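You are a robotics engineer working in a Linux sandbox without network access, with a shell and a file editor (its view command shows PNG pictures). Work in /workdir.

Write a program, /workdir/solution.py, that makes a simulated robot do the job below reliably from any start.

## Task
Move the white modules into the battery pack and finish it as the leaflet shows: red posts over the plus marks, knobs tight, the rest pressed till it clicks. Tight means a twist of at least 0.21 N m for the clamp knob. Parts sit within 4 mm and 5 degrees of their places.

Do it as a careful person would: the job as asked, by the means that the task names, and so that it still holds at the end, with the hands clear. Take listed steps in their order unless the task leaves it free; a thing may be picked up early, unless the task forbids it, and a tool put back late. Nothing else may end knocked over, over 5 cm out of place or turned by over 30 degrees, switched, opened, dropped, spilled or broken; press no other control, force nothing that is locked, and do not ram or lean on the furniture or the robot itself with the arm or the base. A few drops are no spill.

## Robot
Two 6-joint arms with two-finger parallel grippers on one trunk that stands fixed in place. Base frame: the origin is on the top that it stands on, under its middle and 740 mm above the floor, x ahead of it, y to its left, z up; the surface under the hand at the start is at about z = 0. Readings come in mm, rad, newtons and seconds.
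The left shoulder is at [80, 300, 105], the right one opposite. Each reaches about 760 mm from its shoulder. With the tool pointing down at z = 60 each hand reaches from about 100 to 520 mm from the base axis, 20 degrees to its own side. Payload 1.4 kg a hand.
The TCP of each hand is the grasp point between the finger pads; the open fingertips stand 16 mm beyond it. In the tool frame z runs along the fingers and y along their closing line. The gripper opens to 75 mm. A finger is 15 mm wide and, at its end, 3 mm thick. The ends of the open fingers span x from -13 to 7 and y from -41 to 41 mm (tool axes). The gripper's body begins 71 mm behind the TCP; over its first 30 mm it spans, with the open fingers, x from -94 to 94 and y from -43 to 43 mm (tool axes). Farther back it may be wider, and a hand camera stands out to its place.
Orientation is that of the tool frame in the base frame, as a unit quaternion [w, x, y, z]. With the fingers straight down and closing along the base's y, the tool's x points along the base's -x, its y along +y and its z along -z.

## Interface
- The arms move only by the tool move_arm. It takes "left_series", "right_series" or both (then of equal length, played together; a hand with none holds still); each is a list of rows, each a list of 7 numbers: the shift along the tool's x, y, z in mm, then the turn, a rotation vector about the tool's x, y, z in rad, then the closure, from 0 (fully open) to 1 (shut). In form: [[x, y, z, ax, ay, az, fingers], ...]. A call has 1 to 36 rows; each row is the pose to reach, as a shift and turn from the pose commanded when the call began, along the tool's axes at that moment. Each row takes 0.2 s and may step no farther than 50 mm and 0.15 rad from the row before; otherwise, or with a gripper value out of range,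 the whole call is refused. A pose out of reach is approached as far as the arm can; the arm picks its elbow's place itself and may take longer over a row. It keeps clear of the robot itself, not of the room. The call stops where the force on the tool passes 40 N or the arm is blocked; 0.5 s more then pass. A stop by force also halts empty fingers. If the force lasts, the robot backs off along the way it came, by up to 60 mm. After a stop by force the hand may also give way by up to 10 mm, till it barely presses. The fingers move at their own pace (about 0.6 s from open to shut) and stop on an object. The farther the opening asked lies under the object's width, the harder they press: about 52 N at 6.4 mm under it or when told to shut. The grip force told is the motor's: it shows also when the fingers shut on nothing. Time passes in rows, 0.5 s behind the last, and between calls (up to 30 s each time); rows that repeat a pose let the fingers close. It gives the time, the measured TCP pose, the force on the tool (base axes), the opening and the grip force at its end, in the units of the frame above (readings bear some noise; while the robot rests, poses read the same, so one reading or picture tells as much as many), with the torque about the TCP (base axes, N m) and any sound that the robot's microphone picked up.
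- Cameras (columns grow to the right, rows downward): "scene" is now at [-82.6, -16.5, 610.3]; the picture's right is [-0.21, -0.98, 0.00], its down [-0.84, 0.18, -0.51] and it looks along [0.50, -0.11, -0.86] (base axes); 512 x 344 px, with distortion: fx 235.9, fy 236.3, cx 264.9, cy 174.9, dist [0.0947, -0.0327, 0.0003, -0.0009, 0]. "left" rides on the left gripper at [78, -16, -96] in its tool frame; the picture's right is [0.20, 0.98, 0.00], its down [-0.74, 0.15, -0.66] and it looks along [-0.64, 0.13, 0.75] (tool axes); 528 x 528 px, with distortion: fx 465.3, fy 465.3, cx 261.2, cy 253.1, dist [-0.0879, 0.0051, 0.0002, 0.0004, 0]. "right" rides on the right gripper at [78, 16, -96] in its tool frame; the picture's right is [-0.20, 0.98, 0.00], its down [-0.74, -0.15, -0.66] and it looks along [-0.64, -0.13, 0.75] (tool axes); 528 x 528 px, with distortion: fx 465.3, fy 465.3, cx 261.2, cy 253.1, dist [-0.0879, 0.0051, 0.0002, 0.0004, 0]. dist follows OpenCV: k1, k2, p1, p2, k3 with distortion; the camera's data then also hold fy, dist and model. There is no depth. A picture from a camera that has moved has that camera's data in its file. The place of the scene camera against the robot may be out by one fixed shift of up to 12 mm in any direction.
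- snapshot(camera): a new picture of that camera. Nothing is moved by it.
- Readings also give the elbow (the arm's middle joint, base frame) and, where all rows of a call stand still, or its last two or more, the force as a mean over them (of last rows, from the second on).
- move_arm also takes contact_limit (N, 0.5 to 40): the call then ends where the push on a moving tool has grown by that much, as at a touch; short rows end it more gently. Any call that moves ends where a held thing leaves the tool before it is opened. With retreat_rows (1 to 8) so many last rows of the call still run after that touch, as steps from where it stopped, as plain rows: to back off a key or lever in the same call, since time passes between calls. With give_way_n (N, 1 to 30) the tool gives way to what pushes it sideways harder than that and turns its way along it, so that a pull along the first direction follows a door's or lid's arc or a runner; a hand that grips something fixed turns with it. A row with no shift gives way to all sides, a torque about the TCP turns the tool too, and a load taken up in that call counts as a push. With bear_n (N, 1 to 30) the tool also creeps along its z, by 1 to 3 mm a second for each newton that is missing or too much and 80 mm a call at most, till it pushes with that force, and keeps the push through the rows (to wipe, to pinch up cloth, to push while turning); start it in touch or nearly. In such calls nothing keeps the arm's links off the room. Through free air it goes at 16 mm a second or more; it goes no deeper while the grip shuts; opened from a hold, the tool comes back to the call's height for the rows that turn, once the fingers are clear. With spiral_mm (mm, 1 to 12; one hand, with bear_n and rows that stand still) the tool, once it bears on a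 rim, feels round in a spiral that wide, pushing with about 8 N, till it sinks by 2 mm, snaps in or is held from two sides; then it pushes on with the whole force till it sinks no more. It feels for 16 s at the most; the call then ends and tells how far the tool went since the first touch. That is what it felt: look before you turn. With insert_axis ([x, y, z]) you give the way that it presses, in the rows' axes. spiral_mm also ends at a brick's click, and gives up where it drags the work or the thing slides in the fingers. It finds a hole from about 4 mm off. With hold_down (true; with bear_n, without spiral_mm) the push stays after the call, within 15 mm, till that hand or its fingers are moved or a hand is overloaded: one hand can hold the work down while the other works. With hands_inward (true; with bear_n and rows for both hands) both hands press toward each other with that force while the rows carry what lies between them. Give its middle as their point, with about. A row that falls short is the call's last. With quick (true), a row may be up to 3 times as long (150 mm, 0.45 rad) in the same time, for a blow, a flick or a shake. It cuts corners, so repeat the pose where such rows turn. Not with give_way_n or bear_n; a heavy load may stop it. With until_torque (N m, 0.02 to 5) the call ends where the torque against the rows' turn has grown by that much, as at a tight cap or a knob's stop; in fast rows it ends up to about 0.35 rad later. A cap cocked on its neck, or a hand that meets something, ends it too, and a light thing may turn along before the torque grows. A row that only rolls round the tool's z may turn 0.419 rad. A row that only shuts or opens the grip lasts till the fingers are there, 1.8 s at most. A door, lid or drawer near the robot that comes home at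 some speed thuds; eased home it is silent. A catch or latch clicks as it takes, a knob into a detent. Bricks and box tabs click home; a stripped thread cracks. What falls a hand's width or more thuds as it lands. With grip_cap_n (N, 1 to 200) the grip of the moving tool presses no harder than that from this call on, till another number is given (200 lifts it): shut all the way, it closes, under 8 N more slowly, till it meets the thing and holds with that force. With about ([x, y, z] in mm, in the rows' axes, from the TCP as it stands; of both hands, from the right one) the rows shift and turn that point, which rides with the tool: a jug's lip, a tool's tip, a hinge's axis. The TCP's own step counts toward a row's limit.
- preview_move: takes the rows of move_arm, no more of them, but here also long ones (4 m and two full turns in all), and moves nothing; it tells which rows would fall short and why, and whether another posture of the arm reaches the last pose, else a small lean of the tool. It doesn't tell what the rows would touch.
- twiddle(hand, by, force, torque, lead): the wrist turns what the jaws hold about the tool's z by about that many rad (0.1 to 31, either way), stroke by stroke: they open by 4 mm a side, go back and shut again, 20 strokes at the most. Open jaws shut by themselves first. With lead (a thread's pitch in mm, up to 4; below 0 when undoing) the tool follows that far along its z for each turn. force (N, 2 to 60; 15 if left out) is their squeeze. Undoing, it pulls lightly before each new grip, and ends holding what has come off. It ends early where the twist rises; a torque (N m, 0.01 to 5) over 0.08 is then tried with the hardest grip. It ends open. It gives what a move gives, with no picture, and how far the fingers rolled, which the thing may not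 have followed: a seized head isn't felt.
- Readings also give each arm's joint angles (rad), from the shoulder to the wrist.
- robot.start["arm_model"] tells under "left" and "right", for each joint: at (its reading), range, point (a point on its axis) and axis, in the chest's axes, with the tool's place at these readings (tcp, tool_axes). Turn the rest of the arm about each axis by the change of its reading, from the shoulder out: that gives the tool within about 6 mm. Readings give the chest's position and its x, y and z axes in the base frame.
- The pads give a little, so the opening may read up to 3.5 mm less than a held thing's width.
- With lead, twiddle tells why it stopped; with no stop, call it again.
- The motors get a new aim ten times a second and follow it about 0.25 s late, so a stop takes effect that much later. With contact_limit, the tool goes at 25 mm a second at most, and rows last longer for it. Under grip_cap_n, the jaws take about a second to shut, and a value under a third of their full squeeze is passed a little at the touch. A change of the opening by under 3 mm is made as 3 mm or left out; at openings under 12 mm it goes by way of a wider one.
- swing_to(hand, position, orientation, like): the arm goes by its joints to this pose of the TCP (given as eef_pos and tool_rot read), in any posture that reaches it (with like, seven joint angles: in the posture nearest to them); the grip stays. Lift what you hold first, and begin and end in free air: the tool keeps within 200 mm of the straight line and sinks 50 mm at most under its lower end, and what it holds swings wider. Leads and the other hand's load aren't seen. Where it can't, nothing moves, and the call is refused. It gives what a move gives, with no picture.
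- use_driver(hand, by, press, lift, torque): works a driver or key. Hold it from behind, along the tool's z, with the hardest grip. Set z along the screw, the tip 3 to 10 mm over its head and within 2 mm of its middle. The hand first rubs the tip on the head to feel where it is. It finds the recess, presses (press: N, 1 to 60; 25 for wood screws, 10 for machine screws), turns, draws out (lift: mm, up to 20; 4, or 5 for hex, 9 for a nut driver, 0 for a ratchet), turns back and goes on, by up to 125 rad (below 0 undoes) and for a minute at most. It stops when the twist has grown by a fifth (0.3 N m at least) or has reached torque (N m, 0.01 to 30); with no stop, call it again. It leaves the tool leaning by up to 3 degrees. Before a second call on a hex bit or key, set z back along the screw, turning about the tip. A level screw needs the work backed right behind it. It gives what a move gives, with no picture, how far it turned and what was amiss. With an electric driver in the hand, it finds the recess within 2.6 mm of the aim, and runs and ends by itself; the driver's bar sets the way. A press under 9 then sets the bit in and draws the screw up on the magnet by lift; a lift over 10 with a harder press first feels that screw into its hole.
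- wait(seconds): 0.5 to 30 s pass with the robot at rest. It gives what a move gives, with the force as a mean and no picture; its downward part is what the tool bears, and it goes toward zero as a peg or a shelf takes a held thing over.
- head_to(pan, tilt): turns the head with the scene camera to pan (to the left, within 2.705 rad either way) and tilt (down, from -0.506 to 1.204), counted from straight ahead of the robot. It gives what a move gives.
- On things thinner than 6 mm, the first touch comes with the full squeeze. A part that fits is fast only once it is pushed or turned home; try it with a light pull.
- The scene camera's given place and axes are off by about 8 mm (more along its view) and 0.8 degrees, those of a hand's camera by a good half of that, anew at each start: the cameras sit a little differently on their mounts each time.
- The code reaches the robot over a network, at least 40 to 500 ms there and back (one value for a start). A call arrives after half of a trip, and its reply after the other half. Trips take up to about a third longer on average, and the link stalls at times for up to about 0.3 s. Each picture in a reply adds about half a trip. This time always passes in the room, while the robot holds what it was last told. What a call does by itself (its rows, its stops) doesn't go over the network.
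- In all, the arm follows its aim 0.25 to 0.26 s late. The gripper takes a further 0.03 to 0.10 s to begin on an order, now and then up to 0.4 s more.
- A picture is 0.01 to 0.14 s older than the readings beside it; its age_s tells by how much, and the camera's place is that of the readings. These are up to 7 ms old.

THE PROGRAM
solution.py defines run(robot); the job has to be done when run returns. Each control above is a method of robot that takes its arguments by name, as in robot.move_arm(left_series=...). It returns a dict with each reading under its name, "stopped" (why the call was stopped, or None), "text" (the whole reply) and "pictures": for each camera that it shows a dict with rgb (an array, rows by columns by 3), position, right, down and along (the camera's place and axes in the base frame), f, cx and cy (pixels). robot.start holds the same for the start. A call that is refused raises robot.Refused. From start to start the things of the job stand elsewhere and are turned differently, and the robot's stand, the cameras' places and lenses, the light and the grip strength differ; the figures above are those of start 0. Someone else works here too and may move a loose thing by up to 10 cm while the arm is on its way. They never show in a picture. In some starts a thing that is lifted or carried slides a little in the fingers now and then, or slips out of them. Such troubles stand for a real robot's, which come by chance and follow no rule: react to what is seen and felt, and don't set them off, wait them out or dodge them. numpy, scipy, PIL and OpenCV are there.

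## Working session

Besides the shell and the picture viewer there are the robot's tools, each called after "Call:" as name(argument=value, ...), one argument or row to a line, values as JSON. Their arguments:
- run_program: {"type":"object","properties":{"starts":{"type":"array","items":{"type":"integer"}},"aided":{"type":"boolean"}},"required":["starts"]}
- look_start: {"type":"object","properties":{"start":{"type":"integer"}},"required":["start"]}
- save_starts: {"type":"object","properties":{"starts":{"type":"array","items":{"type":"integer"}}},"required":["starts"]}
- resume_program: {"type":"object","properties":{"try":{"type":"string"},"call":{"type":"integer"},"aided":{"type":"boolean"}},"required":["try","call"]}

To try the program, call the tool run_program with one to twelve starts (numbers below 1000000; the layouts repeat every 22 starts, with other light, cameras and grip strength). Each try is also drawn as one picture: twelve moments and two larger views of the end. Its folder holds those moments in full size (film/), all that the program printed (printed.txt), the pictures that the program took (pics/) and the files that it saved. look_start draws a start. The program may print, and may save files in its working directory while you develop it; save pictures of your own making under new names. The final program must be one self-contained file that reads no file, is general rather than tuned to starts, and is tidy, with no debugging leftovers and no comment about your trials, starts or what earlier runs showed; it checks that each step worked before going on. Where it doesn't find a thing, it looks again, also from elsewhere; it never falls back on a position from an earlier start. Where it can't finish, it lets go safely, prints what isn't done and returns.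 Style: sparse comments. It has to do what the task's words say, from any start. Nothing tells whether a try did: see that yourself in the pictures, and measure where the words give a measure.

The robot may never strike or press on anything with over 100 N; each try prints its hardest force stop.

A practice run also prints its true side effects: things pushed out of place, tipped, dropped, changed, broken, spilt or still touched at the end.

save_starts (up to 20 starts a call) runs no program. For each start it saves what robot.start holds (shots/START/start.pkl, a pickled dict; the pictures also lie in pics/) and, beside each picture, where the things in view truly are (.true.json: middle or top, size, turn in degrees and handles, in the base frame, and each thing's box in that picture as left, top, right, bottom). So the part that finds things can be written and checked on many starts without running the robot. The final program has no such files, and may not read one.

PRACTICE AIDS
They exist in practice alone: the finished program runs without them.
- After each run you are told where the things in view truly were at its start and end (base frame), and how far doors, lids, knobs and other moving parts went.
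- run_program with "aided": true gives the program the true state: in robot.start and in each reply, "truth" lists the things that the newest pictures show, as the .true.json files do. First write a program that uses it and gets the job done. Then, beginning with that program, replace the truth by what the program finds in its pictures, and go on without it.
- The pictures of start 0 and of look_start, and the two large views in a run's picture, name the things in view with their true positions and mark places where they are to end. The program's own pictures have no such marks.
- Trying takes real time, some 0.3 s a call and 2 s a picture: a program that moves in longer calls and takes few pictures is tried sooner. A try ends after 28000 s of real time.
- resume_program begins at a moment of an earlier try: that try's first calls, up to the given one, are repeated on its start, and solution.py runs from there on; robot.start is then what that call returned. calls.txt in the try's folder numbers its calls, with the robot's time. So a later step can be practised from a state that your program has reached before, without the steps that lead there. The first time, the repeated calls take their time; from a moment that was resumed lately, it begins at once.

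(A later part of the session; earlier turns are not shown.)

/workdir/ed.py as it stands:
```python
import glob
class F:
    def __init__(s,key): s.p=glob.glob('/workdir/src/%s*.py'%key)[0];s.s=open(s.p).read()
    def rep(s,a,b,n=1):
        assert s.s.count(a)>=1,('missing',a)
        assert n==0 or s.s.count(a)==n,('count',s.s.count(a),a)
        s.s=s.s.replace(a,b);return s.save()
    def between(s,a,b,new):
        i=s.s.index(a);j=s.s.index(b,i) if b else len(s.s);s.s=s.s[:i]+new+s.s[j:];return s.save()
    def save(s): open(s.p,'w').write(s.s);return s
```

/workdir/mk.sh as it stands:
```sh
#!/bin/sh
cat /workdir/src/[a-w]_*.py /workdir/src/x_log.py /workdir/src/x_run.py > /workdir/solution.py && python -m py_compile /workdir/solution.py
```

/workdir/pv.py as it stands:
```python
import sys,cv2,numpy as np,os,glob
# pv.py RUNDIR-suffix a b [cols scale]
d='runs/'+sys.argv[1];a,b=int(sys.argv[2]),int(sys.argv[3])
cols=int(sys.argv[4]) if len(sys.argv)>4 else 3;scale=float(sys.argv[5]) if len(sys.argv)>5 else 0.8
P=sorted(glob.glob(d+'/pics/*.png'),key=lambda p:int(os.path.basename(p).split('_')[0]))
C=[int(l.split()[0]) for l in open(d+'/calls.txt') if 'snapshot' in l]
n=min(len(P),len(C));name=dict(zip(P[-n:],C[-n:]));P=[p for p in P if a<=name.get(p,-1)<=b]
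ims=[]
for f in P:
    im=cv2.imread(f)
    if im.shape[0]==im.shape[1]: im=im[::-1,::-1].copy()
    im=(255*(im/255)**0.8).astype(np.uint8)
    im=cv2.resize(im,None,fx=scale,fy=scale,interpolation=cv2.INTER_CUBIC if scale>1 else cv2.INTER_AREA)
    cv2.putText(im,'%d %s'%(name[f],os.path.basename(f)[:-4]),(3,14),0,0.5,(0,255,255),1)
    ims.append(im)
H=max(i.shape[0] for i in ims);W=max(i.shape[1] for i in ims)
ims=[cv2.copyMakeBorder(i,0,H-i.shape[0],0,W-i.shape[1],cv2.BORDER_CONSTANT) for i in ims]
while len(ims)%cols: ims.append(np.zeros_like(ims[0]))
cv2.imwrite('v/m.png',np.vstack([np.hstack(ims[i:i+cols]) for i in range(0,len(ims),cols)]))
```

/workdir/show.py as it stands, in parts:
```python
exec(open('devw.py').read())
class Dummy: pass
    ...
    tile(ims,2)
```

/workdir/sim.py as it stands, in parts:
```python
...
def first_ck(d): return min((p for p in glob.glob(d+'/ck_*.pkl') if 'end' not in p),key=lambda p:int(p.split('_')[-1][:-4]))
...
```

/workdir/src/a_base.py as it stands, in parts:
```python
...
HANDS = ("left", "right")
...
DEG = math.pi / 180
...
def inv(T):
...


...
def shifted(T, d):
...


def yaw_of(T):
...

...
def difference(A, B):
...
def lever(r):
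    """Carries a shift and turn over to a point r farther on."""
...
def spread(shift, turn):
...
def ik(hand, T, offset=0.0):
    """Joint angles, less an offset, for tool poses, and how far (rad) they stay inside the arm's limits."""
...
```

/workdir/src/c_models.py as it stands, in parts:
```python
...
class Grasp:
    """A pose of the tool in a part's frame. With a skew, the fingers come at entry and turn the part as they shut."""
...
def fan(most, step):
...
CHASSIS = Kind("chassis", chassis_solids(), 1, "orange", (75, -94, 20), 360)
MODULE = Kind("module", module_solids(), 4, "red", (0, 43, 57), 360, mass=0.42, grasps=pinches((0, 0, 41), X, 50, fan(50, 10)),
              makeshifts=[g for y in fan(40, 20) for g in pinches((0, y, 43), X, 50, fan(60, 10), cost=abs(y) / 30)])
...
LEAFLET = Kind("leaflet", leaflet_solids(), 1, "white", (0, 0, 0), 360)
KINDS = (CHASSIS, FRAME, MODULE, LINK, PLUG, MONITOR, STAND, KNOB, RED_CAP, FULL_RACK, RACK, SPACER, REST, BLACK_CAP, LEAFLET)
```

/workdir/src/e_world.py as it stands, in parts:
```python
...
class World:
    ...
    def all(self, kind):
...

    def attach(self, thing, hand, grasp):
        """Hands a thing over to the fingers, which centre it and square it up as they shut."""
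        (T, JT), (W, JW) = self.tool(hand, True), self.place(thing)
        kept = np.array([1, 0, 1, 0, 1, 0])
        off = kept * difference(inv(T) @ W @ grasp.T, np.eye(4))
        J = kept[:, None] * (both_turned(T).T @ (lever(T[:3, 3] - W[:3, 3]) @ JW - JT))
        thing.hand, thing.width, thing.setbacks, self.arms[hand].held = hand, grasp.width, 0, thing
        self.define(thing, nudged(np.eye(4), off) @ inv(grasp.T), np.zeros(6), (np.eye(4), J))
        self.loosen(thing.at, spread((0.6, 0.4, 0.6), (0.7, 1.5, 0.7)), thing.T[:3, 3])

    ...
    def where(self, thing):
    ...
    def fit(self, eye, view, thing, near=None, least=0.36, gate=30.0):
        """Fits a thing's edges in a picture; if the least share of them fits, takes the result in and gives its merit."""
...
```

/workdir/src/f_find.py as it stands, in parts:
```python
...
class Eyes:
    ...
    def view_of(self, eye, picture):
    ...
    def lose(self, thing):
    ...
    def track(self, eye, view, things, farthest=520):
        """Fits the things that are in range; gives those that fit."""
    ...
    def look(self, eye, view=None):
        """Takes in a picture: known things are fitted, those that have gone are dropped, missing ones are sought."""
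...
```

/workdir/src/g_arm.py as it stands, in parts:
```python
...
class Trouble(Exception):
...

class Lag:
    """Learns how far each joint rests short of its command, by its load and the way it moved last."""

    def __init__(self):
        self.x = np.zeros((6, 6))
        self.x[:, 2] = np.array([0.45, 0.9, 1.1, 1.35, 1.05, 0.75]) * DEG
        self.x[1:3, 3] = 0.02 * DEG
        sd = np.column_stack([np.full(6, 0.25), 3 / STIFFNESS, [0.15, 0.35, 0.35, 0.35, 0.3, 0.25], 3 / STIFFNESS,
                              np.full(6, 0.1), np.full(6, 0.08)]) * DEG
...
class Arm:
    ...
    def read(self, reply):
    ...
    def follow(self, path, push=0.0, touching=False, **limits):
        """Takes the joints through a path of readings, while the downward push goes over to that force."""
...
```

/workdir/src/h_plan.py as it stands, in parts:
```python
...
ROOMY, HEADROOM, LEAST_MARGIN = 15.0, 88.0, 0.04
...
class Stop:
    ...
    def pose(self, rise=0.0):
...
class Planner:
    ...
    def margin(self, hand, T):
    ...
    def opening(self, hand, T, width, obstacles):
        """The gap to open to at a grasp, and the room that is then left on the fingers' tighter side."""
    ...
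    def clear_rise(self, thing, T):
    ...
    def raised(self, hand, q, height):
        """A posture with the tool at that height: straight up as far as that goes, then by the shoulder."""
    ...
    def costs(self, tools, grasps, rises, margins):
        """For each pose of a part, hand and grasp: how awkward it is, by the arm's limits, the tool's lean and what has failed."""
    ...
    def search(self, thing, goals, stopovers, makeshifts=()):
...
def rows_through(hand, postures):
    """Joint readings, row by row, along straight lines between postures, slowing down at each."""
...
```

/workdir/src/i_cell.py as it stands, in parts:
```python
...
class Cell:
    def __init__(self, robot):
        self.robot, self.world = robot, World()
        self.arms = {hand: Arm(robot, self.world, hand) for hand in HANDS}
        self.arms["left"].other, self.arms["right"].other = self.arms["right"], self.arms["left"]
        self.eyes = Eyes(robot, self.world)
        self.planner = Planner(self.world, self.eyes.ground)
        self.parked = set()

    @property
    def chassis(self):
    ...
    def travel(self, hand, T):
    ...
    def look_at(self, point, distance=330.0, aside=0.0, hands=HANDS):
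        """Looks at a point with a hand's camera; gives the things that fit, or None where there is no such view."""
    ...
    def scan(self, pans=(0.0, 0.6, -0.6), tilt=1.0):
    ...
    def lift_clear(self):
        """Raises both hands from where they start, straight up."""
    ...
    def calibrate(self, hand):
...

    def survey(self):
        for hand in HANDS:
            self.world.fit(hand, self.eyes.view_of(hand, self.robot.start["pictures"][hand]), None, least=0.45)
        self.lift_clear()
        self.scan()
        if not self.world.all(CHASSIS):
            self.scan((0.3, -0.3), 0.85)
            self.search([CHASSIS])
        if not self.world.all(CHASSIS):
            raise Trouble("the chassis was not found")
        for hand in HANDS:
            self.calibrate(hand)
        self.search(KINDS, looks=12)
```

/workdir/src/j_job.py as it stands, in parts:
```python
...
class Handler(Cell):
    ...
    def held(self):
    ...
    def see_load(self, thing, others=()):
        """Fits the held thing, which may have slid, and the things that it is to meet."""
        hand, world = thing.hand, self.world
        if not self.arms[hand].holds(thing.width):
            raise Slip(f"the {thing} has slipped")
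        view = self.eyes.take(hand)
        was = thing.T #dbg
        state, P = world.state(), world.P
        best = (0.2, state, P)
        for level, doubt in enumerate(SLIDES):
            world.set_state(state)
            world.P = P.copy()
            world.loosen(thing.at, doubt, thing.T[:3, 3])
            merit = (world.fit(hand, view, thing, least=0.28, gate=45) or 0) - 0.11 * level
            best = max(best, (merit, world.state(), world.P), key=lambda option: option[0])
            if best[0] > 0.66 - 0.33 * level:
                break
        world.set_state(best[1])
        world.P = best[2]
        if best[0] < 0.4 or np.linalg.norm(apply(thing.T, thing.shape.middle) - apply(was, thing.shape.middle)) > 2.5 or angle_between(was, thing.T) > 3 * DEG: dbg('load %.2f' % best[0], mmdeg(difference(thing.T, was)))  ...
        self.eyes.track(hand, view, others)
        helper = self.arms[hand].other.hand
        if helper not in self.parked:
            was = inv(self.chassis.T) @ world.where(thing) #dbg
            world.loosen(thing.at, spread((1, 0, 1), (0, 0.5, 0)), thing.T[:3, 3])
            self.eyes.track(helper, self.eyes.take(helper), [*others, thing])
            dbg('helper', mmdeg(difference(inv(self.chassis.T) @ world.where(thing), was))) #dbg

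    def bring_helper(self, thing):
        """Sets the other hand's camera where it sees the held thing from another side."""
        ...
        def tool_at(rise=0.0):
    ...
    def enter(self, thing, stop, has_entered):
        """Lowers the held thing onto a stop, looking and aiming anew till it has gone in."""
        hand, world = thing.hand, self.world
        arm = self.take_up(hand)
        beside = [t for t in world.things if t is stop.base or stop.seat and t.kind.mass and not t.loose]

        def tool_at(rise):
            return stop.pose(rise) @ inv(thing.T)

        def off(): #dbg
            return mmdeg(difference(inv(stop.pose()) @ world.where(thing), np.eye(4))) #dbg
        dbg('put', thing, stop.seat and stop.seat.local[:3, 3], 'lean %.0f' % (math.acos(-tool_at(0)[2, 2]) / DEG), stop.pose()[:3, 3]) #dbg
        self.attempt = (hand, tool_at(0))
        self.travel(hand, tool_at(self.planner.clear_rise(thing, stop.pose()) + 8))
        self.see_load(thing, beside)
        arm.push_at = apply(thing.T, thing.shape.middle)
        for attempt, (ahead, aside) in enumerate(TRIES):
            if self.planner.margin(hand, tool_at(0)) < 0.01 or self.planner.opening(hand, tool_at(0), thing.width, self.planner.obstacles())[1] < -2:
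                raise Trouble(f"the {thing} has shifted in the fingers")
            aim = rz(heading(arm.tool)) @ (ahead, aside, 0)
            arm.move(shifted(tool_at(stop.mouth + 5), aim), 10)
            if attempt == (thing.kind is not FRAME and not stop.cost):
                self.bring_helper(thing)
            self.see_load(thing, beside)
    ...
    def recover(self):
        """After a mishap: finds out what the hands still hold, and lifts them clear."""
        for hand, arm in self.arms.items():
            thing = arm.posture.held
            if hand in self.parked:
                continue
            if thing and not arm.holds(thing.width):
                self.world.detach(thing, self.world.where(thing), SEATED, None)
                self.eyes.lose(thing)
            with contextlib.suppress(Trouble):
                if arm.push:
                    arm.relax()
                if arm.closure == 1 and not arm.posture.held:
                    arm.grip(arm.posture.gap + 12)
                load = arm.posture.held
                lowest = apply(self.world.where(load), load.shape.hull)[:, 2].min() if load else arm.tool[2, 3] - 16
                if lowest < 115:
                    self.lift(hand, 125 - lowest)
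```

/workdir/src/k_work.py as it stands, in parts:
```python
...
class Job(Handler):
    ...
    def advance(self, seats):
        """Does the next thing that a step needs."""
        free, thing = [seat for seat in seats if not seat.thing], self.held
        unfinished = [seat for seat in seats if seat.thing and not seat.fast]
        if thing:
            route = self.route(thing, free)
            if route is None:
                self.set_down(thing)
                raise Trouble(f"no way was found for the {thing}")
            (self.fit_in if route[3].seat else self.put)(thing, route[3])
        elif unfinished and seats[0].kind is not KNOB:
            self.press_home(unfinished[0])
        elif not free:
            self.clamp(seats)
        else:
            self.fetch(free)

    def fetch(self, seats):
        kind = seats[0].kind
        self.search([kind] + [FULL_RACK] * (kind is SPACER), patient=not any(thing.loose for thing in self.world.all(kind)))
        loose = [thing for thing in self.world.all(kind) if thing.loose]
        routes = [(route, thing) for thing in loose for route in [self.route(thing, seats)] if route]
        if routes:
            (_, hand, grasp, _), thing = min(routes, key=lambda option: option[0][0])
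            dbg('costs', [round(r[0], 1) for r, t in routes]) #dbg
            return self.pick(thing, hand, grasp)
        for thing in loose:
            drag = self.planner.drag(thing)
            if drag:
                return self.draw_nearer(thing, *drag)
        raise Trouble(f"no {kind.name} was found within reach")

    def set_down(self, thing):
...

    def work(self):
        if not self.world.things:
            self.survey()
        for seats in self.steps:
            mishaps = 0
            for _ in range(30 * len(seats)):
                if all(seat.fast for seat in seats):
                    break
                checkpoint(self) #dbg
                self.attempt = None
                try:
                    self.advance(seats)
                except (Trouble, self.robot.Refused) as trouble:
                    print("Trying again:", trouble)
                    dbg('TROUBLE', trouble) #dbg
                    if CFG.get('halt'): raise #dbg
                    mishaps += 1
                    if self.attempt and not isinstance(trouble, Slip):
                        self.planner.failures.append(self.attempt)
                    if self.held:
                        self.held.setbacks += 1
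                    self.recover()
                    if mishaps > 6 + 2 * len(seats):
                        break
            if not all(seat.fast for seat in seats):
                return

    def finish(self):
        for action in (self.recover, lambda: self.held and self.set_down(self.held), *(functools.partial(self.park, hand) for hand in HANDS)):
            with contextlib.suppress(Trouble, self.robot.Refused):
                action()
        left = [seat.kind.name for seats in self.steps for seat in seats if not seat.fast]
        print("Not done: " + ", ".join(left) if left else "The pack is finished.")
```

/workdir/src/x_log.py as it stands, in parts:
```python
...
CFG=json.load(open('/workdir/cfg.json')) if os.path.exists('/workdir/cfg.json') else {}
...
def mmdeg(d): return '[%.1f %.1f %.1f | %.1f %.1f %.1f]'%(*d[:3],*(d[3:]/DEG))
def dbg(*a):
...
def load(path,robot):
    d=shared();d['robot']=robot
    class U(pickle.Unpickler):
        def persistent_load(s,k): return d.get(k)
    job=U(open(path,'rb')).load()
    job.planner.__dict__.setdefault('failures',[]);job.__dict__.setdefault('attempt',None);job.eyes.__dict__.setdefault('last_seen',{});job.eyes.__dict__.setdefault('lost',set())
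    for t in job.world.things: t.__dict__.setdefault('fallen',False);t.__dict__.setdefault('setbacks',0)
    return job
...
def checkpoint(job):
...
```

```bash
cd /workdir && cat devw.py; cat sim.py; cat t47.py
```

```text
exec(open('fitgeo.py').read())
def world_from(r):
    W=World()
    for h in HANDS: W.arms[h].q=ik(h,reading(r,h))[0];W.arms[h].gap=r[h+'_finger_gap']
    return W
def overlay(W,eye,view,scale=2,extra=()):
    im=cv2.resize(np.clip(view.rgb,0,255).astype(np.uint8)[:,:,::-1].copy(),None,fx=scale,fy=scale,interpolation=cv2.INTER_CUBIC)
    C=W.camera(eye)[0];sc=W.scene(eye)
    for k,t in enumerate(W.things):
        E=Edges(view,C,sc,k,step=2.5 if eye=='scene' else 4,most=600)
        for p in E.uv: cv2.circle(im,(int((p[0]+0.5)*scale*16-8),int((p[1]+0.5)*scale*16-8)),10,(0,255,255),-1,cv2.LINE_AA,4)
    if eye in HANDS: im=im[::-1,::-1].copy()
    for t,txt in extra:
        p=view.project(apply(inv(C)@W.where(t),t.shape.middle))
        if eye in HANDS: p=np.array([view.w,view.h])-p
        cv2.putText(im,txt,(int(p[0]*scale)+8,int(p[1]*scale)-8),0,0.4,(0,255,0),1)
    return im
def tile(ims,cols,out='v/m.png'):
    ims=list(ims);H=max(i.shape[0] for i in ims);Wd=max(i.shape[1] for i in ims)
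    ims=[cv2.copyMakeBorder(i,0,H-i.shape[0],0,Wd-i.shape[1],cv2.BORDER_CONSTANT) for i in ims]
    while len(ims)%cols: ims.append(np.zeros_like(ims[0]))
    cv2.imwrite(out,np.vstack([np.hstack(ims[i:i+cols]) for i in range(0,len(ims),cols)]))
KN={'pack chassis':CHASSIS,'pack module':MODULE,'cooling spacer':SPACER,'clamp frame':FRAME,'clamp knob':KNOB,'busbar link':LINK}
def truth_pose(t):
    T=flat(*t['centre'][:2],t['yaw']*DEG,t['foot_top_z'][0])
    return T@pose((0,24,0)) if t['name']=='pack chassis' else T
def load_truth(s):
    out={}
    for c in ('scene','left','right'):
        d=json.load(open(f'shots/{s}/pics/000_{c}.true.json'))
        for t in d if isinstance(d,list) else d.get('things',d): out[tuple(t['centre'])]=t
    return list(out.values())
def add_truth(W,truth,sd=spread((0.4,0.4,0.1),(0.1,0.1,0.4))):
    for t in truth:
        if t['name'] in KN: W.add(KN[t['name']],truth_pose(t),sd)
import sys
ARGS=sys.argv[1:];sys.argv=['x']
exec(open('show.py').read())
def first_ck(d): return min((p for p in glob.glob(d+'/ck_*.pkl') if 'end' not in p),key=lambda p:int(p.split('_')[-1][:-4]))
HOOK=lambda *a:None
def simulate(job,verbose=False):
    W=job.world;out=[]
    for h in HANDS: W.arms[h].q=PARKED*(SIDE[h],1,1,1,1,1)
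    job.steps=leaflet_steps()
    for seats in job.steps:
        kind=seats[0].kind;line=[]
        while True:
            free=[s for s in seats if not s.thing]
            loose=[t for t in W.all(kind) if t.loose]
            if not free or not loose: break
            routes=[(job.route(t,free),t) for t in loose];ok=[(r,t) for r,t in routes if r]
            if not ok and len(line)<8 and (dr:=job.planner.drag(loose[0])):
                line.append('drag%d/%d'%(angle_between(dr[1].T,dr[1].entry)/DEG,np.linalg.norm(dr[2])));loose[0].T=shifted(loose[0].T,dr[2]);continue
            if not ok:
                for _,t in routes:
                    HOOK(job,t,free)
                    line.append('NONE(%d,%d,%d)'%(*t.T[:2,3],yaw_of(t.T)/DEG));s=free.pop();s.thing=t;t.T=job.seat_pose(s);t.loose=False
                break
            r,t=min(ok,key=lambda o:o[0][0]);txt='%.0f'%r[0]
            for leg in range(6):
                if r is None: txt+='LOST';r=(0,0,0,Stop(lambda:job.seat_pose(free[0]),seat=free[0]))
                else: txt+=('' if r[2] in kind.grasps else '*')+r[1][0].upper()+('%d'%(math.acos(-(t.T@r[2].T)[2,2])/DEG) if verbose else '')
                t.T=r[3].pose()
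                if r[3].seat: r[3].seat.thing=t;t.loose=False;break
                txt+='s' if r[3].base else '(%d,%d)'%tuple(t.T[:2,3]) if verbose else 'u' if r[3].cost else 't'
                r=job.route(t,free)
            else: txt+='LOOP';free[0].thing=t;t.T=job.seat_pose(free[0]);t.loose=False
            line.append(txt)
        out.append(kind.name.split()[-1][:4]+' '+' '.join(line))
    return ' | '.join(out)
DIRS=sorted(glob.glob('runs/026_*'))+['runs/025_start3','runs/025_start6','runs/025_start10']
if __name__=='__main__' and ARGS:
    part=ARGS[0]
    for k,d in enumerate(DIRS):
        if (part in '01' and k%2==int(part)) or d.split('start')[-1] in ARGS and len(part)>0 and part not in '01':
            job=load(first_ck(d),Dummy());t0=time.time()
            print(d.split('start')[-1],'missing',[k.name for k in job.eyes.missing()],simulate(job,'v' in ARGS),'%.0fs'%(time.time()-t0),flush=True)
import sys;A=sys.argv[1:];sys.argv=['x']
exec(open('sim.py').read())
d=[d for d in DIRS if d.endswith('start41')][0]
for dx,dy,a in eval(A[0]):
    job=load(first_ck(d),Dummy());c=job.chassis;c.T=shifted(c.T@flat(0,0,a*DEG),(dx,dy,0))
    print(dx,dy,a,'room %.0f'%job.planner.room_for(c.shape,c.T,job.planner.obstacles(without=c),40),simulate(job,True).split("cap")[-1],flush=True)
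```

```bash
cd /workdir && cat > e2.py <<'EOF'
from ed import F
F('g').rep('''class Lag:''','''class Missing(Trouble):
    pass


class Lag:''')
F('e').rep('''    def attach(self, thing, hand, grasp):''','''    def shake(self, things, shift):
        """Allows for things having slid by that much on the table, all together."""
        J = np.zeros((len(self.P), 6))
        for thing in things:
            J[thing.at] = lever(thing.T[:3, 3] - things[0].T[:3, 3]) * spread((shift, shift, 0), (0, 0, shift / 4))
        self.P += J @ J.T

    def attach(self, thing, hand, grasp):''')
F('i').rep('''        self.parked = set()
''','''        self.parked, self.started, self.surveyed = set(), False, False
''').between('''    def survey(self):''',None,'''    def regain(self, things):
        """Looks for things that may have been moved together, ever farther from where they were."""
        hands = [hand for hand, arm in self.world.arms.items() if not arm.held]
        for shift in (3, 12, 45):
            self.world.shake(things, shift)
            self.scan([math.atan2(things[0].T[1, 3], things[0].T[0, 3] + 80)])
            if set(things) & set(self.look_at(things[0].T[:3, 3], hands=hands) or things):
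                return
        raise Missing(f"the {things[0]} is not where it was")

    def survey(self):
        for hand in HANDS if not self.started else ():
            self.world.fit(hand, self.eyes.view_of(hand, self.robot.start["pictures"][hand]), None, least=0.45)
        self.started = True
        self.lift_clear()
        self.scan()
        if not self.world.all(CHASSIS):
            self.scan((0.3, -0.3), 0.85)
            self.search([CHASSIS])
        if not self.world.all(CHASSIS):
            raise Missing("the chassis was not found")
        for hand in HANDS:
            self.calibrate(hand)
        self.search(KINDS, looks=12)
        self.surveyed = True
''').rep('''        for hand, arm in self.arms.items():
            arm.follow(rows_through(hand, [arm.posture.q, self.planner.raised(hand, arm.posture.q, 240)]))''','''        for hand, arm in self.arms.items():
            if hand not in self.parked:
                arm.follow(rows_through(hand, [arm.posture.q, self.planner.raised(hand, arm.posture.q, 240)]))''')
j=F('j')
j.rep('''"""Fits the held thing, which may have slid, and the things that it is to meet."""''','''"""Fits the held thing, which may have slid, and the things that it is to meet; gives those of them that fit."""''')
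j.rep('''        self.eyes.track(hand, view, others)
''','''        fitted = self.eyes.track(hand, view, others)
''').rep('''            dbg('helper', mmdeg(difference(inv(self.chassis.T) @ world.where(thing), was))) #dbg
''','''            dbg('helper', mmdeg(difference(inv(self.chassis.T) @ world.where(thing), was))) #dbg
        return fitted
''')
j.rep('''        beside = [t for t in world.things if t is stop.base or stop.seat and t.kind.mass and not t.loose]
''','''        beside = [stop.base] + [t for t in world.things if stop.seat and t.kind.mass and not t.loose] if stop.base else []
''').rep('''            return stop.pose(rise) @ inv(thing.T)

''','''            return stop.pose(rise) @ inv(thing.T)

        def hover():
            self.travel(hand, tool_at(self.planner.clear_rise(thing, stop.pose()) + 8))
            return self.see_load(thing, beside)

''').rep('''        self.travel(hand, tool_at(self.planner.clear_rise(thing, stop.pose()) + 8))
        self.see_load(thing, beside)
        arm.push_at''','''        world.shake(beside, 0.7)
        if not hover() and beside:
            dbg('BASE NOT SEEN') #dbg
            self.regain(beside)
            hover()
        arm.push_at''')
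k=F('k')
k.rep('''                raise Trouble(f"no way was found for the {thing}")''','''                raise Missing(f"no way was found for the {thing}")''')
k.rep('''        raise Trouble(f"no {kind.name} was found within reach")
''','''        for thing in loose:
            self.world.shake([thing], 5)
            if thing not in (self.look_at(thing.T[:3, 3], 260) or [thing]):
                self.eyes.lose(thing)
        raise Missing(f"no {kind.name} was found within reach")
''')
k.between('''    def work(self):''','''    def finish(self):''','''    def persist(self, action, done, patience):
        """Repeats an action till all is done, recovering from mishaps while the patience lasts."""
        for _ in range(6 * patience):
            if done() or patience <= 0:
                break
            checkpoint(self) #dbg
            self.attempt = None
            try:
                action()
            except (Trouble, self.robot.Refused) as trouble:
                print("Mishap:", trouble)
                dbg('TROUBLE', trouble) #dbg
                if CFG.get('halt'): raise #dbg
                patience -= {Missing: 3, Slip: 0.5}.get(type(trouble), 1)
                if self.attempt and not isinstance(trouble, Slip):
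                    self.planner.failures.append(self.attempt)
                if self.held:
                    self.held.setbacks += 1
                self.recover()
        return done()

    def work(self):
        going = self.persist(self.survey, lambda: self.surveyed, 6)
        for seats in self.steps:
            going = going and self.persist(lambda: self.advance(seats), lambda: all(seat.fast for seat in seats), 10 + 2 * len(seats))

''')
F('x_log').rep('''    for t in job.world.things: t.__dict__.setdefault('fallen',False)''','''    job.__dict__.setdefault('started',True);job.__dict__.setdefault('surveyed',True)
    for t in job.world.things: t.__dict__.setdefault('fallen',False)''')
EOF
python e2.py && ./mk.sh && cat > t48.py <<'EOF'
import sys
sys.argv=['x']
exec(open('sim.py').read())
job=load(first_ck('runs/029_start22'),Dummy())
W=job.world
W.shake([],0.7);W.shake([job.chassis]+W.all(MODULE),3);print(np.sqrt(np.diag(W.P)[W.all(MODULE)[0].at]))
EOF
export OMP_NUM_THREADS=1; python t48.py; sed -i 's/if .end. not in p),key/if "end" not in p and not p.endswith("ck_0.pkl")),key/' sim.py; grep -n first_ck sim.py | head -2
```

```text
[6.8  4.38 0.15 0.   0.   0.02]
4:def first_ck(d): return min((p for p in glob.glob(d+'/ck_*.pkl') if "end" not in p and not p.endswith("ck_0.pkl")),key=lambda p:int(p.split('_')[-1][:-4]))
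41:            job=load(first_ck(d),Dummy());t0=time.time()
```

```bash
cd /workdir && cat > e2.py <<'EOF'
from ed import F
F('i').rep('''gives the things that fit, or None where there is no such view."""''','''gives the things that fit."""''').rep('''                        return self.eyes.look(hand)
        return None''','''                        return self.eyes.look(hand)
        return []''').rep('''        for pan in pans:
            self.robot.head_to(pan=pan, tilt=tilt)
            self.eyes.look("scene")
''','''        fitted = []
        for pan in pans:
            self.robot.head_to(pan=pan, tilt=tilt)
            fitted += self.eyes.look("scene")
        return fitted
''').rep('''            self.scan([math.atan2(things[0].T[1, 3], things[0].T[0, 3] + 80)])
            if set(things) & set(self.look_at(things[0].T[:3, 3], hands=hands) or things):
''','''            pan = math.atan2(things[0].T[1, 3], things[0].T[0, 3] + 80)
            if things[0] in self.scan([pan]) + self.look_at(things[0].T[:3, 3], hands=hands):
''')
F('k').rep('''(self.look_at(thing.T[:3, 3], 260) or [thing])''','''self.look_at(thing.T[:3, 3], 260)''').rep('''(self.look_at(thing.T[:3, 3], 240, aside) or ())''','''self.look_at(thing.T[:3, 3], 240, aside)''')
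EOF
python e2.py && ./mk.sh && cat cfg.json
```

```text
{}
```

Call:
run_program(
  starts=[20,21,44,58],
)

```text
start 20: the program ran to its end; ended at 1976 s after 840 calls; force stops 0; side effects: none; picture: runs/032_start20/film.png
truly, at the start (base frame, mm): pack chassis middle [333.0, 48.0, 42.0], turned -90.0 degrees; pack module middle [227.0, 301.0, 36.0], turned -66.0 degrees; pack module middle [355.0, 401.0, 36.0], turned 100.0 degrees; pack module middle [376.0, 300.0, 36.0], turned -119.0 degrees; pack module middle [526.0, 409.0, 36.0], turned 51.0 degrees; cooling spacer middle [460.0, -168.0, 47.0], turned -80.0 degrees; cooling spacer middle [467.0, -211.0, 47.0], turned -80.0 degrees; cooling spacer middle [475.0, -254.0, 47.0], turned -80.0 degrees; cooling spacer middle [482.0, -298.0, 47.0], turned -80.0 degrees; cooling spacer middle [489.0, -341.0, 47.0], turned -80.0 degrees; clamp frame middle [492.0, 66.0, 18.0], turned -91.0 degrees; clamp knob middle [189.0, -164.0, 15.0], turned -46.0 degrees; busbar link middle [168.0, 107.0, 9.0], turned 36.0 degrees; busbar link middle [275.0, -289.0, 9.0], turned -87.0 degrees; busbar link middle [441.0, -458.0, 9.0], turned -85.0 degrees; terminal cap middle [572.0, -289.0, 11.0], turned 38.0 degrees
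truly, at the end (base frame, mm): pack chassis middle [333.0, 48.0, 42.0], turned -90.0 degrees; pack module middle [357.0, 15.0, 46.0], turned -90.0 degrees; pack module middle [357.0, 81.0, 46.0], turned 90.0 degrees; pack module middle [357.0, 146.0, 46.0], turned -90.0 degrees; pack module middle [357.0, -51.0, 46.0], turned 90.0 degrees; cooling spacer middle [357.0, 113.0, 51.0], turned -90.0 degrees; cooling spacer middle [356.0, 48.0, 51.0], turned -90.0 degrees; cooling spacer middle [356.0, 180.0, 51.0], turned -91.0 degrees; cooling spacer middle [356.0, -19.0, 51.0], turned -90.0 degrees; cooling spacer middle [356.0, -85.0, 51.0], turned -89.0 degrees; clamp frame middle [358.0, 47.0, 72.0], turned -90.0 degrees; clamp knob middle [356.0, -112.0, 91.0], turned -58.0 degrees; clamp knob middle [357.0, 208.0, 91.0], turned -81.0 degrees; busbar link middle [314.0, 48.0, 80.0], turned -91.0 degrees; busbar link middle [400.0, -18.0, 80.0], turned -90.0 degrees; busbar link middle [400.0, 114.0, 80.0], turned 90.0 degrees
Mishap: the busbar link is not where it was
The pack is finished.
840 calls 1725s {'move_arm': 1357, 'head_to': 8, 'snapshot': 198, 'swing_to': 6}

start 21: the program ran to its end; ended at 1763 s after 817 calls; force stops 0; side effects: none; picture: runs/032_start21/film.png
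truly, at the start (base frame, mm): pack chassis middle [334.0, 259.0, 42.0], turned -93.0 degrees; pack module middle [242.0, 559.0, 36.0], turned 90.0 degrees; pack module middle [155.0, 407.0, 36.0], turned 44.0 degrees; pack module middle [144.0, 732.0, 36.0], turned 178.0 degrees; cooling spacer middle [534.0, -12.0, 47.0], turned -110.0 degrees; cooling spacer middle [519.0, -53.0, 47.0], turned -110.0 degrees; cooling spacer middle [504.0, -95.0, 47.0], turned -110.0 degrees; cooling spacer middle [489.0, -136.0, 47.0], turned -110.0 degrees; cooling spacer middle [474.0, -177.0, 47.0], turned -110.0 degrees; clamp frame middle [493.0, 251.0, 18.0], turned -92.0 degrees; clamp knob middle [192.0, 71.0, 15.0], turned 40.0 degrees; clamp knob middle [146.0, -167.0, 15.0], turned -21.0 degrees; busbar link middle [309.0, -146.0, 9.0], turned 165.0 degrees; busbar link middle [463.0, -282.0, 9.0], turned -165.0 degrees; busbar link middle [359.0, -55.0, 9.0], turned -92.0 degrees; terminal cap middle [366.0, -239.0, 11.0], turned 26.0 degrees
truly, at the end (base frame, mm): pack chassis middle [334.0, 259.0, 42.0], turned -93.0 degrees; pack module middle [364.0, 356.0, 46.0], turned -93.0 degrees; pack module middle [360.0, 290.0, 46.0], turned 87.0 degrees; pack module middle [357.0, 225.0, 46.0], turned -93.0 degrees; pack module middle [353.0, 159.0, 46.0], turned 87.0 degrees; cooling spacer middle [364.0, 388.0, 51.0], turned -94.0 degrees; cooling spacer middle [351.0, 125.0, 51.0], turned -94.0 degrees; cooling spacer middle [360.0, 323.0, 51.0], turned -93.0 degrees; cooling spacer middle [354.0, 192.0, 51.0], turned -93.0 degrees; cooling spacer middle [357.0, 257.0, 51.0], turned 87.0 degrees; clamp frame middle [359.0, 258.0, 72.0], turned -93.0 degrees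; clamp knob middle [366.0, 417.0, 91.0], turned -128.0 degrees; clamp knob middle [349.0, 98.0, 91.0], turned -134.0 degrees; busbar link middle [404.0, 321.0, 80.0], turned -93.0 degrees; busbar link middle [315.0, 260.0, 80.0], turned -93.0 degrees; busbar link middle [397.0, 189.0, 80.0], turned -93.0 degrees
Mishap: stopped in row 7 (left hand): the held thing left the tool
Mishap: the service plug does not sit in its place
The pack is finished.
817 calls 1590s {'move_arm': 1251, 'head_to': 5, 'snapshot': 180, 'swing_to': 9}

start 44: the program ran to its end; ended at 2196 s after 980 calls; force stops 0; side effects: none; picture: runs/032_start44/film.png
truly, at the start (base frame, mm): pack chassis middle [293.0, -150.0, 42.0], turned 95.0 degrees; pack module middle [167.0, 98.0, 36.0], turned -110.0 degrees; pack module middle [284.0, 208.0, 36.0], turned -100.0 degrees; pack module middle [427.0, 112.0, 36.0], turned -103.0 degrees; pack module middle [636.0, 200.0, 36.0], turned -49.0 degrees; cooling spacer middle [449.0, -369.0, 47.0], turned -94.0 degrees; cooling spacer middle [446.0, -413.0, 47.0], turned -94.0 degrees; cooling spacer middle [443.0, -457.0, 47.0], turned -94.0 degrees; cooling spacer middle [441.0, -501.0, 47.0], turned -94.0 degrees; cooling spacer middle [438.0, -545.0, 47.0], turned -94.0 degrees; clamp frame middle [477.0, -137.0, 18.0], turned -97.0 degrees; clamp knob middle [348.0, -430.0, 15.0], turned 135.0 degrees; clamp knob middle [306.0, -609.0, 15.0], turned 11.0 degrees; busbar link middle [395.0, -650.0, 9.0], turned -166.0 degrees; busbar link middle [250.0, -429.0, 9.0], turned -180.0 degrees; busbar link middle [604.0, -516.0, 9.0], turned 148.0 degrees
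truly, at the end (base frame, mm): pack chassis middle [293.0, -150.0, 42.0], turned 95.0 degrees; pack module middle [272.0, -184.0, 46.0], turned -85.0 degrees; pack module middle [260.0, -53.0, 46.0], turned -85.0 degrees; pack module middle [277.0, -250.0, 46.0], turned 95.0 degrees; pack module middle [265.0, -119.0, 46.0], turned 95.0 degrees; cooling spacer middle [275.0, -216.0, 51.0], turned -85.0 degrees; cooling spacer middle [270.0, -152.0, 51.0], turned -86.0 degrees; cooling spacer middle [263.0, -85.0, 51.0], turned -85.0 degrees; cooling spacer middle [259.0, -19.0, 51.0], turned -85.0 degrees; cooling spacer middle [280.0, -282.0, 51.0], turned -85.0 degrees; clamp frame middle [267.0, -152.0, 72.0], turned -85.0 degrees; clamp knob middle [256.0, 8.0, 91.0], turned -151.0 degrees; clamp knob middle [281.0, -311.0, 91.0], turned -132.0 degrees; busbar link middle [231.0, -221.0, 80.0], turned -85.0 degrees; busbar link middle [311.0, -148.0, 80.0], turned -85.0 degrees; busbar link middle [220.0, -89.0, 80.0], turned -86.0 degrees
Mishap: the busbar link is not where it was
Mishap: stopped in row 3 (left hand): the arm was blocked
Mishap: the busbar link is not where it was
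Mishap: the service plug does not go in
The pack is finished.
980 calls 1963s {'move_arm': 1524, 'head_to': 7, 'snapshot': 237, 'swing_to': 6}

start 58: the program ran to its end; ended at 314 s after 126 calls; force stops 0; side effects: none; picture: runs/032_start58/film.png
truly, at the start (base frame, mm): pack chassis middle [334.0, 279.0, 42.0], turned -88.0 degrees; pack module middle [154.0, 597.0, 36.0], turned -27.0 degrees; pack module middle [295.0, 586.0, 36.0], turned 81.0 degrees; pack module middle [429.0, 506.0, 36.0], turned -87.0 degrees; pack module middle [639.0, 540.0, 36.0], turned -1.0 degrees; cooling spacer middle [395.0, -2.0, 47.0], turned -90.0 degrees; cooling spacer middle [395.0, -46.0, 47.0], turned -90.0 degrees; cooling spacer middle [395.0, -90.0, 47.0], turned -90.0 degrees; cooling spacer middle [396.0, -134.0, 47.0], turned -90.0 degrees; cooling spacer middle [396.0, -178.0, 47.0], turned -90.0 degrees; clamp frame middle [498.0, 269.0, 18.0], turned -85.0 degrees; clamp knob middle [222.0, -172.0, 15.0], turned 58.0 degrees; clamp knob middle [383.0, -279.0, 15.0], turned 75.0 degrees; busbar link middle [290.0, -46.0, 9.0], turned -121.0 degrees; busbar link middle [72.0, 83.0, 9.0], turned -109.0 degrees; busbar link middle [162.0, -58.0, 9.0], turned 69.0 degrees
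truly, at the end (base frame, mm): pack chassis middle [334.0, 279.0, 42.0], turned -88.0 degrees; pack module middle [363.0, 181.0, 46.0], turned 93.0 degrees; pack module middle [359.0, 246.0, 46.0], turned -88.0 degrees; pack module middle [639.0, 540.0, 36.0], turned -1.0 degrees; cooling spacer middle [395.0, -2.0, 47.0], turned -90.0 degrees; cooling spacer middle [395.0, -46.0, 47.0], turned -90.0 degrees; cooling spacer middle [395.0, -90.0, 47.0], turned -90.0 degrees; cooling spacer middle [396.0, -134.0, 47.0], turned -90.0 degrees; cooling spacer middle [396.0, -178.0, 47.0], turned -90.0 degrees; clamp frame middle [498.0, 269.0, 18.0], turned -85.0 degrees; clamp knob middle [222.0, -172.0, 15.0], turned 58.0 degrees; clamp knob middle [383.0, -279.0, 15.0], turned 75.0 degrees; busbar link middle [290.0, -46.0, 9.0], turned -121.0 degrees; busbar link middle [72.0, 83.0, 9.0], turned -109.0 degrees; busbar link middle [162.0, -58.0, 9.0], turned 69.0 degrees; terminal cap middle [587.0, -114.0, 11.0], turned 114.0 degrees
Mishap: no module was found within reach
Mishap: no module was found within reach
Mishap: no module was found within reach
Mishap: no module was found within reach
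Mishap: no module was found within reach
Mishap: no module was found within reach
Not done: module, cooling spacer, cooling spacer, cooling spacer, cooling spacer, cooling spacer, clamp frame, clamp knob, clamp knob, busbar link, busbar link, busbar link, red cap, black cap, cell monitor, service plug
126 calls 253s {'move_arm': 156, 'head_to': 7, 'snapshot': 38}
```

```bash
cd /workdir; for s in 20 21 44; do echo == $s; grep -n -B6 -A4 "TROUBLE\|BASE NOT" runs/032_start$s/dbg.txt | cut -d: -f2- | cut -d- -f2- | cut -c1-170; done; echo == 58; head -60 runs/032_start58/dbg.txt | cut -c1-170
```

```text
== 20
 'snap'}
609 press 20 [397.5 -21.1  92.8] ['snap']
613 ---
613 costs [2.8]
613 pick busbar link right lean 40 gap 40 [ 441.5 -458.1    0. ] 
616 second fit busbar link
616 TROUBLE the busbar link is not where it was
617 ---
619 search ['busbar link'] [ 440. -460.    0.]
619 costs [3.9]
619 pick busbar link right lean 0 gap 40 [ 441.  -457.6    0. ] 
== 21
698 press 12 [257.9 337.8  53.1] ['snap']
702 ---
702 costs [23.3]
702 pick service plug left lean 46 gap 75 [346.3 781.3  15.7] MAKESHIFT [ 0.  0. 20.] 24
712 at grasp [-1.5 -1.9 -1.8 | 0.2 -0.1 -0.2] gap 42.5 42.1
 the held thing left the tool
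714 TROUBLE stopped in row 7 (left hand): the held thing left the tool
716 ---
718 search ['service plug'] [360. 790.   0.]
718 costs [10.2]
718 pick service plug left lean 38 gap 49 [379.  803.1  13.2] 
-
765 press 24 [243.6 187.9  75.4] []
 "row 2 (row 2: the arm would meet the robot's body; short by 18.0 mm and 0.07 rad)"}
767 press 28 [243.4 187.9  75.1] []
771 second fit service plug
771 NOT SEEN SEATED
775 seen [-1.9 -0.8 -0.2 | -4.7 -10.9 3.6]
775 TROUBLE the service plug does not sit in its place
775 ---
775 costs [0.1]
775 pick service plug left lean 12 gap 31 [251.1 188.   11.4] 
783 at grasp [-0.4 0.6 -1.2 | 0.1 -0.0 -0.3] gap 15.2 16.8
== 44
500 press 16 [ 314.9 -153.7   95.6] []
 'snap'}
501 press 20 [ 313.7 -153.7   94.4] ['snap']
505 ---
505 costs [2.8, 1.0]
505 pick busbar link right lean 20 gap 40 [ 398.2 -652.6    0.1] 
507 TROUBLE the busbar link is not where it was
508 ---
508 costs [2.8, 18.2]
508 pick busbar link right lean 40 gap 40 [ 608.2 -519.2    0.2] 
516 at grasp [-0.6 0.7 -0.6 | -0.2 -0.3 -0.1] gap 19.0 19.8
-
620 over [-0.1 0.4 15.1 | 0.2 -0.0 0.0] down [1.7 -1.0 3.6 | -0.1 -0.3 -0.1] []
621 press 8 [ 234.7 -216.3   96.7] []
622 press 12 [ 234.9 -216.3   96.7] []
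623 press 16 [ 234.6 -215.2   95.6] []
624 press 20 [ 234.  -214.4   93.2] []
 the arm was blocked
626 TROUBLE stopped in row 3 (left hand): the arm was blocked
627 ---
627 put busbar link None lean 40 [120.  80.   0.]
629 load 0.22 [-11.1 1.1 1.5 | -0.2 -2.7 1.0]
631 load 0.35 [0.1 0.1 -0.2 | -0.2 0.1 0.1]
632 over [-0.2 -0.4 4.3 | 0.2 0.2 -0.2] down [-0.0 -1.1 0.6 | -0.3 -0.4 0.6] []
635 ---
635 costs [0.6]
637 pick busbar link right lean 0 gap 40 [119.5  81.    0. ] 
641 second fit busbar link
641 TROUBLE the busbar link is not where it was
642 ---
645 search ['busbar link'] [120.  80.   0.]
645 costs [18.5]
645 pick busbar link left lean 0 gap 32 [123.4  95.    9.5] MAKESHIFT [0. 2. 9.] 0
-
927 helper [1.3 -0.0 0.6 | -0.0 0.1 0.0]
930 over [0.9 1.8 12.1 | -0.0 -0.1 0.0] down [0.9 3.1 10.2 | -0.3 0.5 0.0] []
933 helper [0.8 -0.0 0.3 | 0.0 0.1 0.0]
936 over [-3.6 0.0 12.3 | 0.0 -0.0 0.0] down [-5.3 1.0 10.3 | -0.6 0.8 -0.1] []
939 helper [1.4 -0.0 0.6 | 0.0 0.0 0.0]
943 over [4.8 0.3 11.8 | 0.0 -0.2 0.0] down [4.2 0.6 10.2 | -0.7 0.8 -0.0] []
943 TROUBLE the service plug does not go in
945 ---
947 put service plug None lean 20 [409.5 282.9   6.9]
953 over [-0.6 0.2 12.6 | -0.0 -0.0 -0.1] down [0.3 0.4 -0.2 | 0.1 -0.2 -0.0] []
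956 ---
== 58
0 ---
25 search ['black cap', 'cell monitor', 'service plug', 'clamp knob', 'module', 'busbar link', 'plug stand'] [ 220. -160.    0.]
27 search ['black cap', 'cell monitor', 'service plug', 'clamp knob', 'module', 'busbar link', 'plug stand'] [ 380. -270.    0.]
29 search ['cell monitor', 'service plug', 'module', 'busbar link', 'plug stand'] [150. -80.   0.]
32 search ['cell monitor', 'service plug', 'module', 'busbar link', 'plug stand'] [ 70. 100.   0.]
34 search ['plug stand', 'module', 'cell monitor', 'service plug'] [430. 670.   0.]
36 search ['module', 'plug stand'] [310. 640.   0.]
38 search ['module'] [150. 600.   0.]
38 ---
38 costs [0.1, 0.0, 0.0]
38 pick module left lean 0 gap 70 [147.6 601.9  -0. ] 
47 at grasp [-0.9 -0.0 -0.1 | -0.1 -0.2 0.0] gap 49.8 50
49 ---
49 put module [-99.   0.  10.] lean 0 [349.  382.2  10. ]
54 over [0.0 -0.4 21.5 | -0.1 0.0 0.1] down [-0.9 1.4 -0.4 | -0.1 -0.1 0.1] []
55 press 8 [349.1 383.3  61. ] []
59 ---
59 costs [0.1, 0.0]
59 pick module left lean 0 gap 70 [290.1 590.9  -0.3] 
68 at grasp [1.0 -0.1 0.1 | -0.0 0.0 -0.2] gap 49.8 50
70 ---
70 put module [99.  0. 10.] lean 0 [356.9 184.8  10.3]
79 over [-0.3 0.3 20.9 | 0.1 -0.2 0.1] down [-1.1 -1.4 -0.5 | -0.1 0.2 0.1] []
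80 press 8 [357.  183.9  60.1] []
84 ---
84 costs [0.3]
84 pick module left lean 10 gap 70 [423.1 509.2   0.4] 
92 at grasp [0.2 0.5 -0.7 | 0.0 -0.2 0.2] gap 49.8 50
94 ---
94 put module [33.  0. 10.] lean 10 [354.5 250.7  10. ]
102 over [0.3 0.7 20.3 | -0.2 0.0 0.1] down [0.5 0.2 -0.6 | -0.1 -0.1 -0.1] []
103 press 8 [351.5 250.5  59.6] []
107 ---
109 TROUBLE no module was found within reach
110 ---
112 TROUBLE no module was found within reach
113 ---
115 TROUBLE no module was found within reach
116 ---
118 TROUBLE no module was found within reach
119 ---
121 TROUBLE no module was found within reach
122 ---
124 TROUBLE no module was found within reach
```

View /workdir/runs/032_start58/film.png

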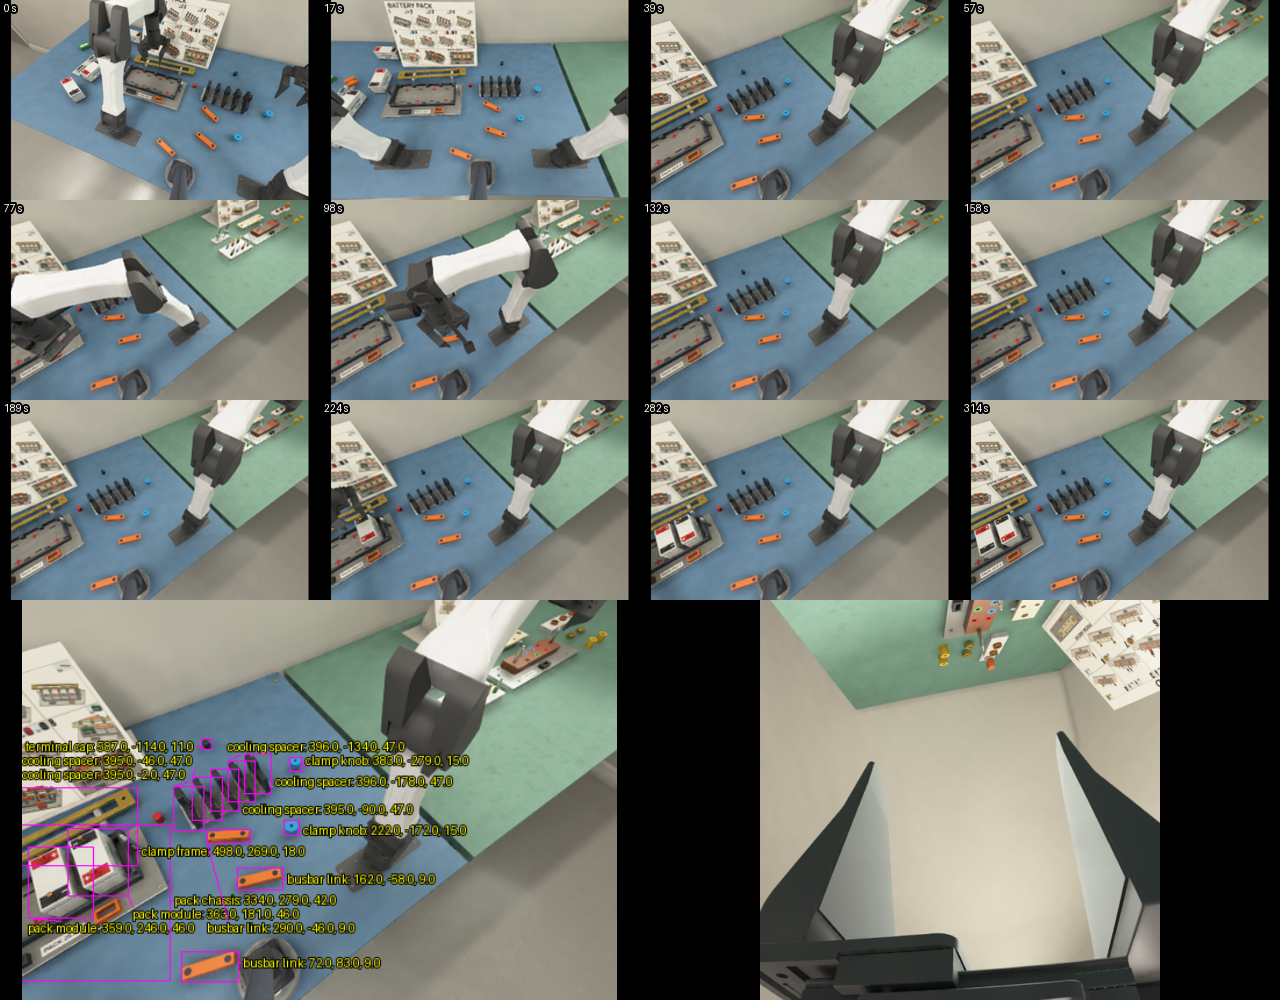

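```bash
cd /workdir && export OMP_NUM_THREADS=1 && cat > t49.py <<'EOF'
import sys
sys.argv=['x']
exec(open('sim.py').read())
for ck in ('107','end'):
    job=load('runs/032_start58/ck_%s.pkl'%ck,Dummy())
    W=job.world;P=job.planner
    print(ck,[(t,t.T[:3,3],round(yaw_of(t.T)/DEG)) for t in W.things if t.kind in (MODULE,LEAFLET)],W.x[:6]/DEG,W.x[18:24])
    thing=[t for t in W.all(MODULE) if t.loose][0]
    up, obstacles = thing.T[2, :3], P.obstacles(without=thing)
    grasps = [Grasp(shifted(g.T, -up * abs(tilt) * g.width / 7), g.width, g.cost + (tilt / 0.25) ** 2, tilt, np.cross(g.T[:3, 1], up), 12)
                  for g in thing.kind.makeshifts if g.T[:3, 2] @ up < -0.75 for tilt in fan(0.6, 0.1)]
    tools=np.array([thing.T @ g.entry for g in grasps])
    m=P.margin('left',tools);k=np.argsort(-m)[:6]
    print(m[k]*100,[round(math.acos(-tools[i,2,2])/DEG) for i in k],[round(grasps[i].span) for i in k])
    cost = P.costs(tools[None], grasps, [12], LEAST_MARGIN)[0]
    print(np.isfinite(cost).sum())
    for i in k: print(P.opening('left',tools[i],grasps[i].span,obstacles),ik('left',tools[i])[0]/DEG)
EOF
python t49.py; python pv.py 032_start58 108 112 2 0.8
```

```text
107 [(module, array([354.61, 250.11,  10.18]), -88), (module, array([632.09, 543.97,   0.05]), -1), (leaflet, array([558., 256.,   0.]), -89), (module, array([357.91, 184.65,  10.63]), 93), (module, array([348.93, 382.51,   9.83]), -88)] [ 0.41  0.11  0.69  0.37  0.62 -2.53] [ 0.25  5.01 -0.11 -0.   -0.02  0.  ]
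[39.58 37.9  36.75 35.84 34.37 33.38] [51, 51, 44, 51, 44, 51] [69, 69, 69, 69, 69, 69]
104
(75.0, np.float64(-71.58574113511068)) [ 14.84  43.29  76.42  17.21 -29.83 -74.67]
(75.0, np.float64(-71.93461576102831)) [ 17.04  44.55  74.4   17.08 -28.32 -72.85]
(75.0, np.float64(-55.18470896763209)) [ 18.32  43.76  73.01  22.03 -17.89 -73.07]
(75.0, np.float64(-71.83752170957086)) [ 19.19  46.03  71.94  17.25 -26.81 -71.12]
(75.0, np.float64(-55.97509141245496)) [ 20.46  45.43  70.19  22.69 -16.47 -71.39]
(75.0, np.float64(-70.92612352663417)) [ 21.28  47.76  69.02  17.73 -25.33 -69.48]
end [(module, array([354.6 , 250.1 ,  10.09]), -88), (module, array([629.55, 541.44,   0.2 ]), -2), (leaflet, array([558., 256.,   0.]), -89), (module, array([357.89, 184.65,  10.51]), 93), (module, array([348.95, 382.52,   9.77]), -88)] [ 0.43  0.08  0.61  0.41  0.64 -2.52] [ 0.33  5.04 -0.6  -0.   -0.02  0.  ]
[40.99 39.21 37.89 37.07 35.42 34.53] [50, 50, 44, 50, 44, 50] [69, 69, 69, 69, 69, 69]
109
(75.0, np.float64(-67.94546503809953)) [ 14.96  42.27  78.02  16.42 -28.87 -73.78]
(75.0, np.float64(-69.07884826764207)) [ 17.17  43.61  75.89  16.36 -27.35 -71.97]
(75.0, np.float64(-49.87958086775574)) [ 18.46  42.91  74.3   21.57 -16.95 -72.19]
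(75.0, np.float64(-69.14370855030752)) [ 19.32  45.17  73.33  16.59 -25.84 -70.26]
(75.0, np.float64(-51.0129640972958)) [ 20.6   44.65  71.38  22.29 -15.54 -70.52]
(75.0, np.float64(-67.07152293921895)) [ 21.4   46.96  70.32  17.12 -24.36 -68.63]
```

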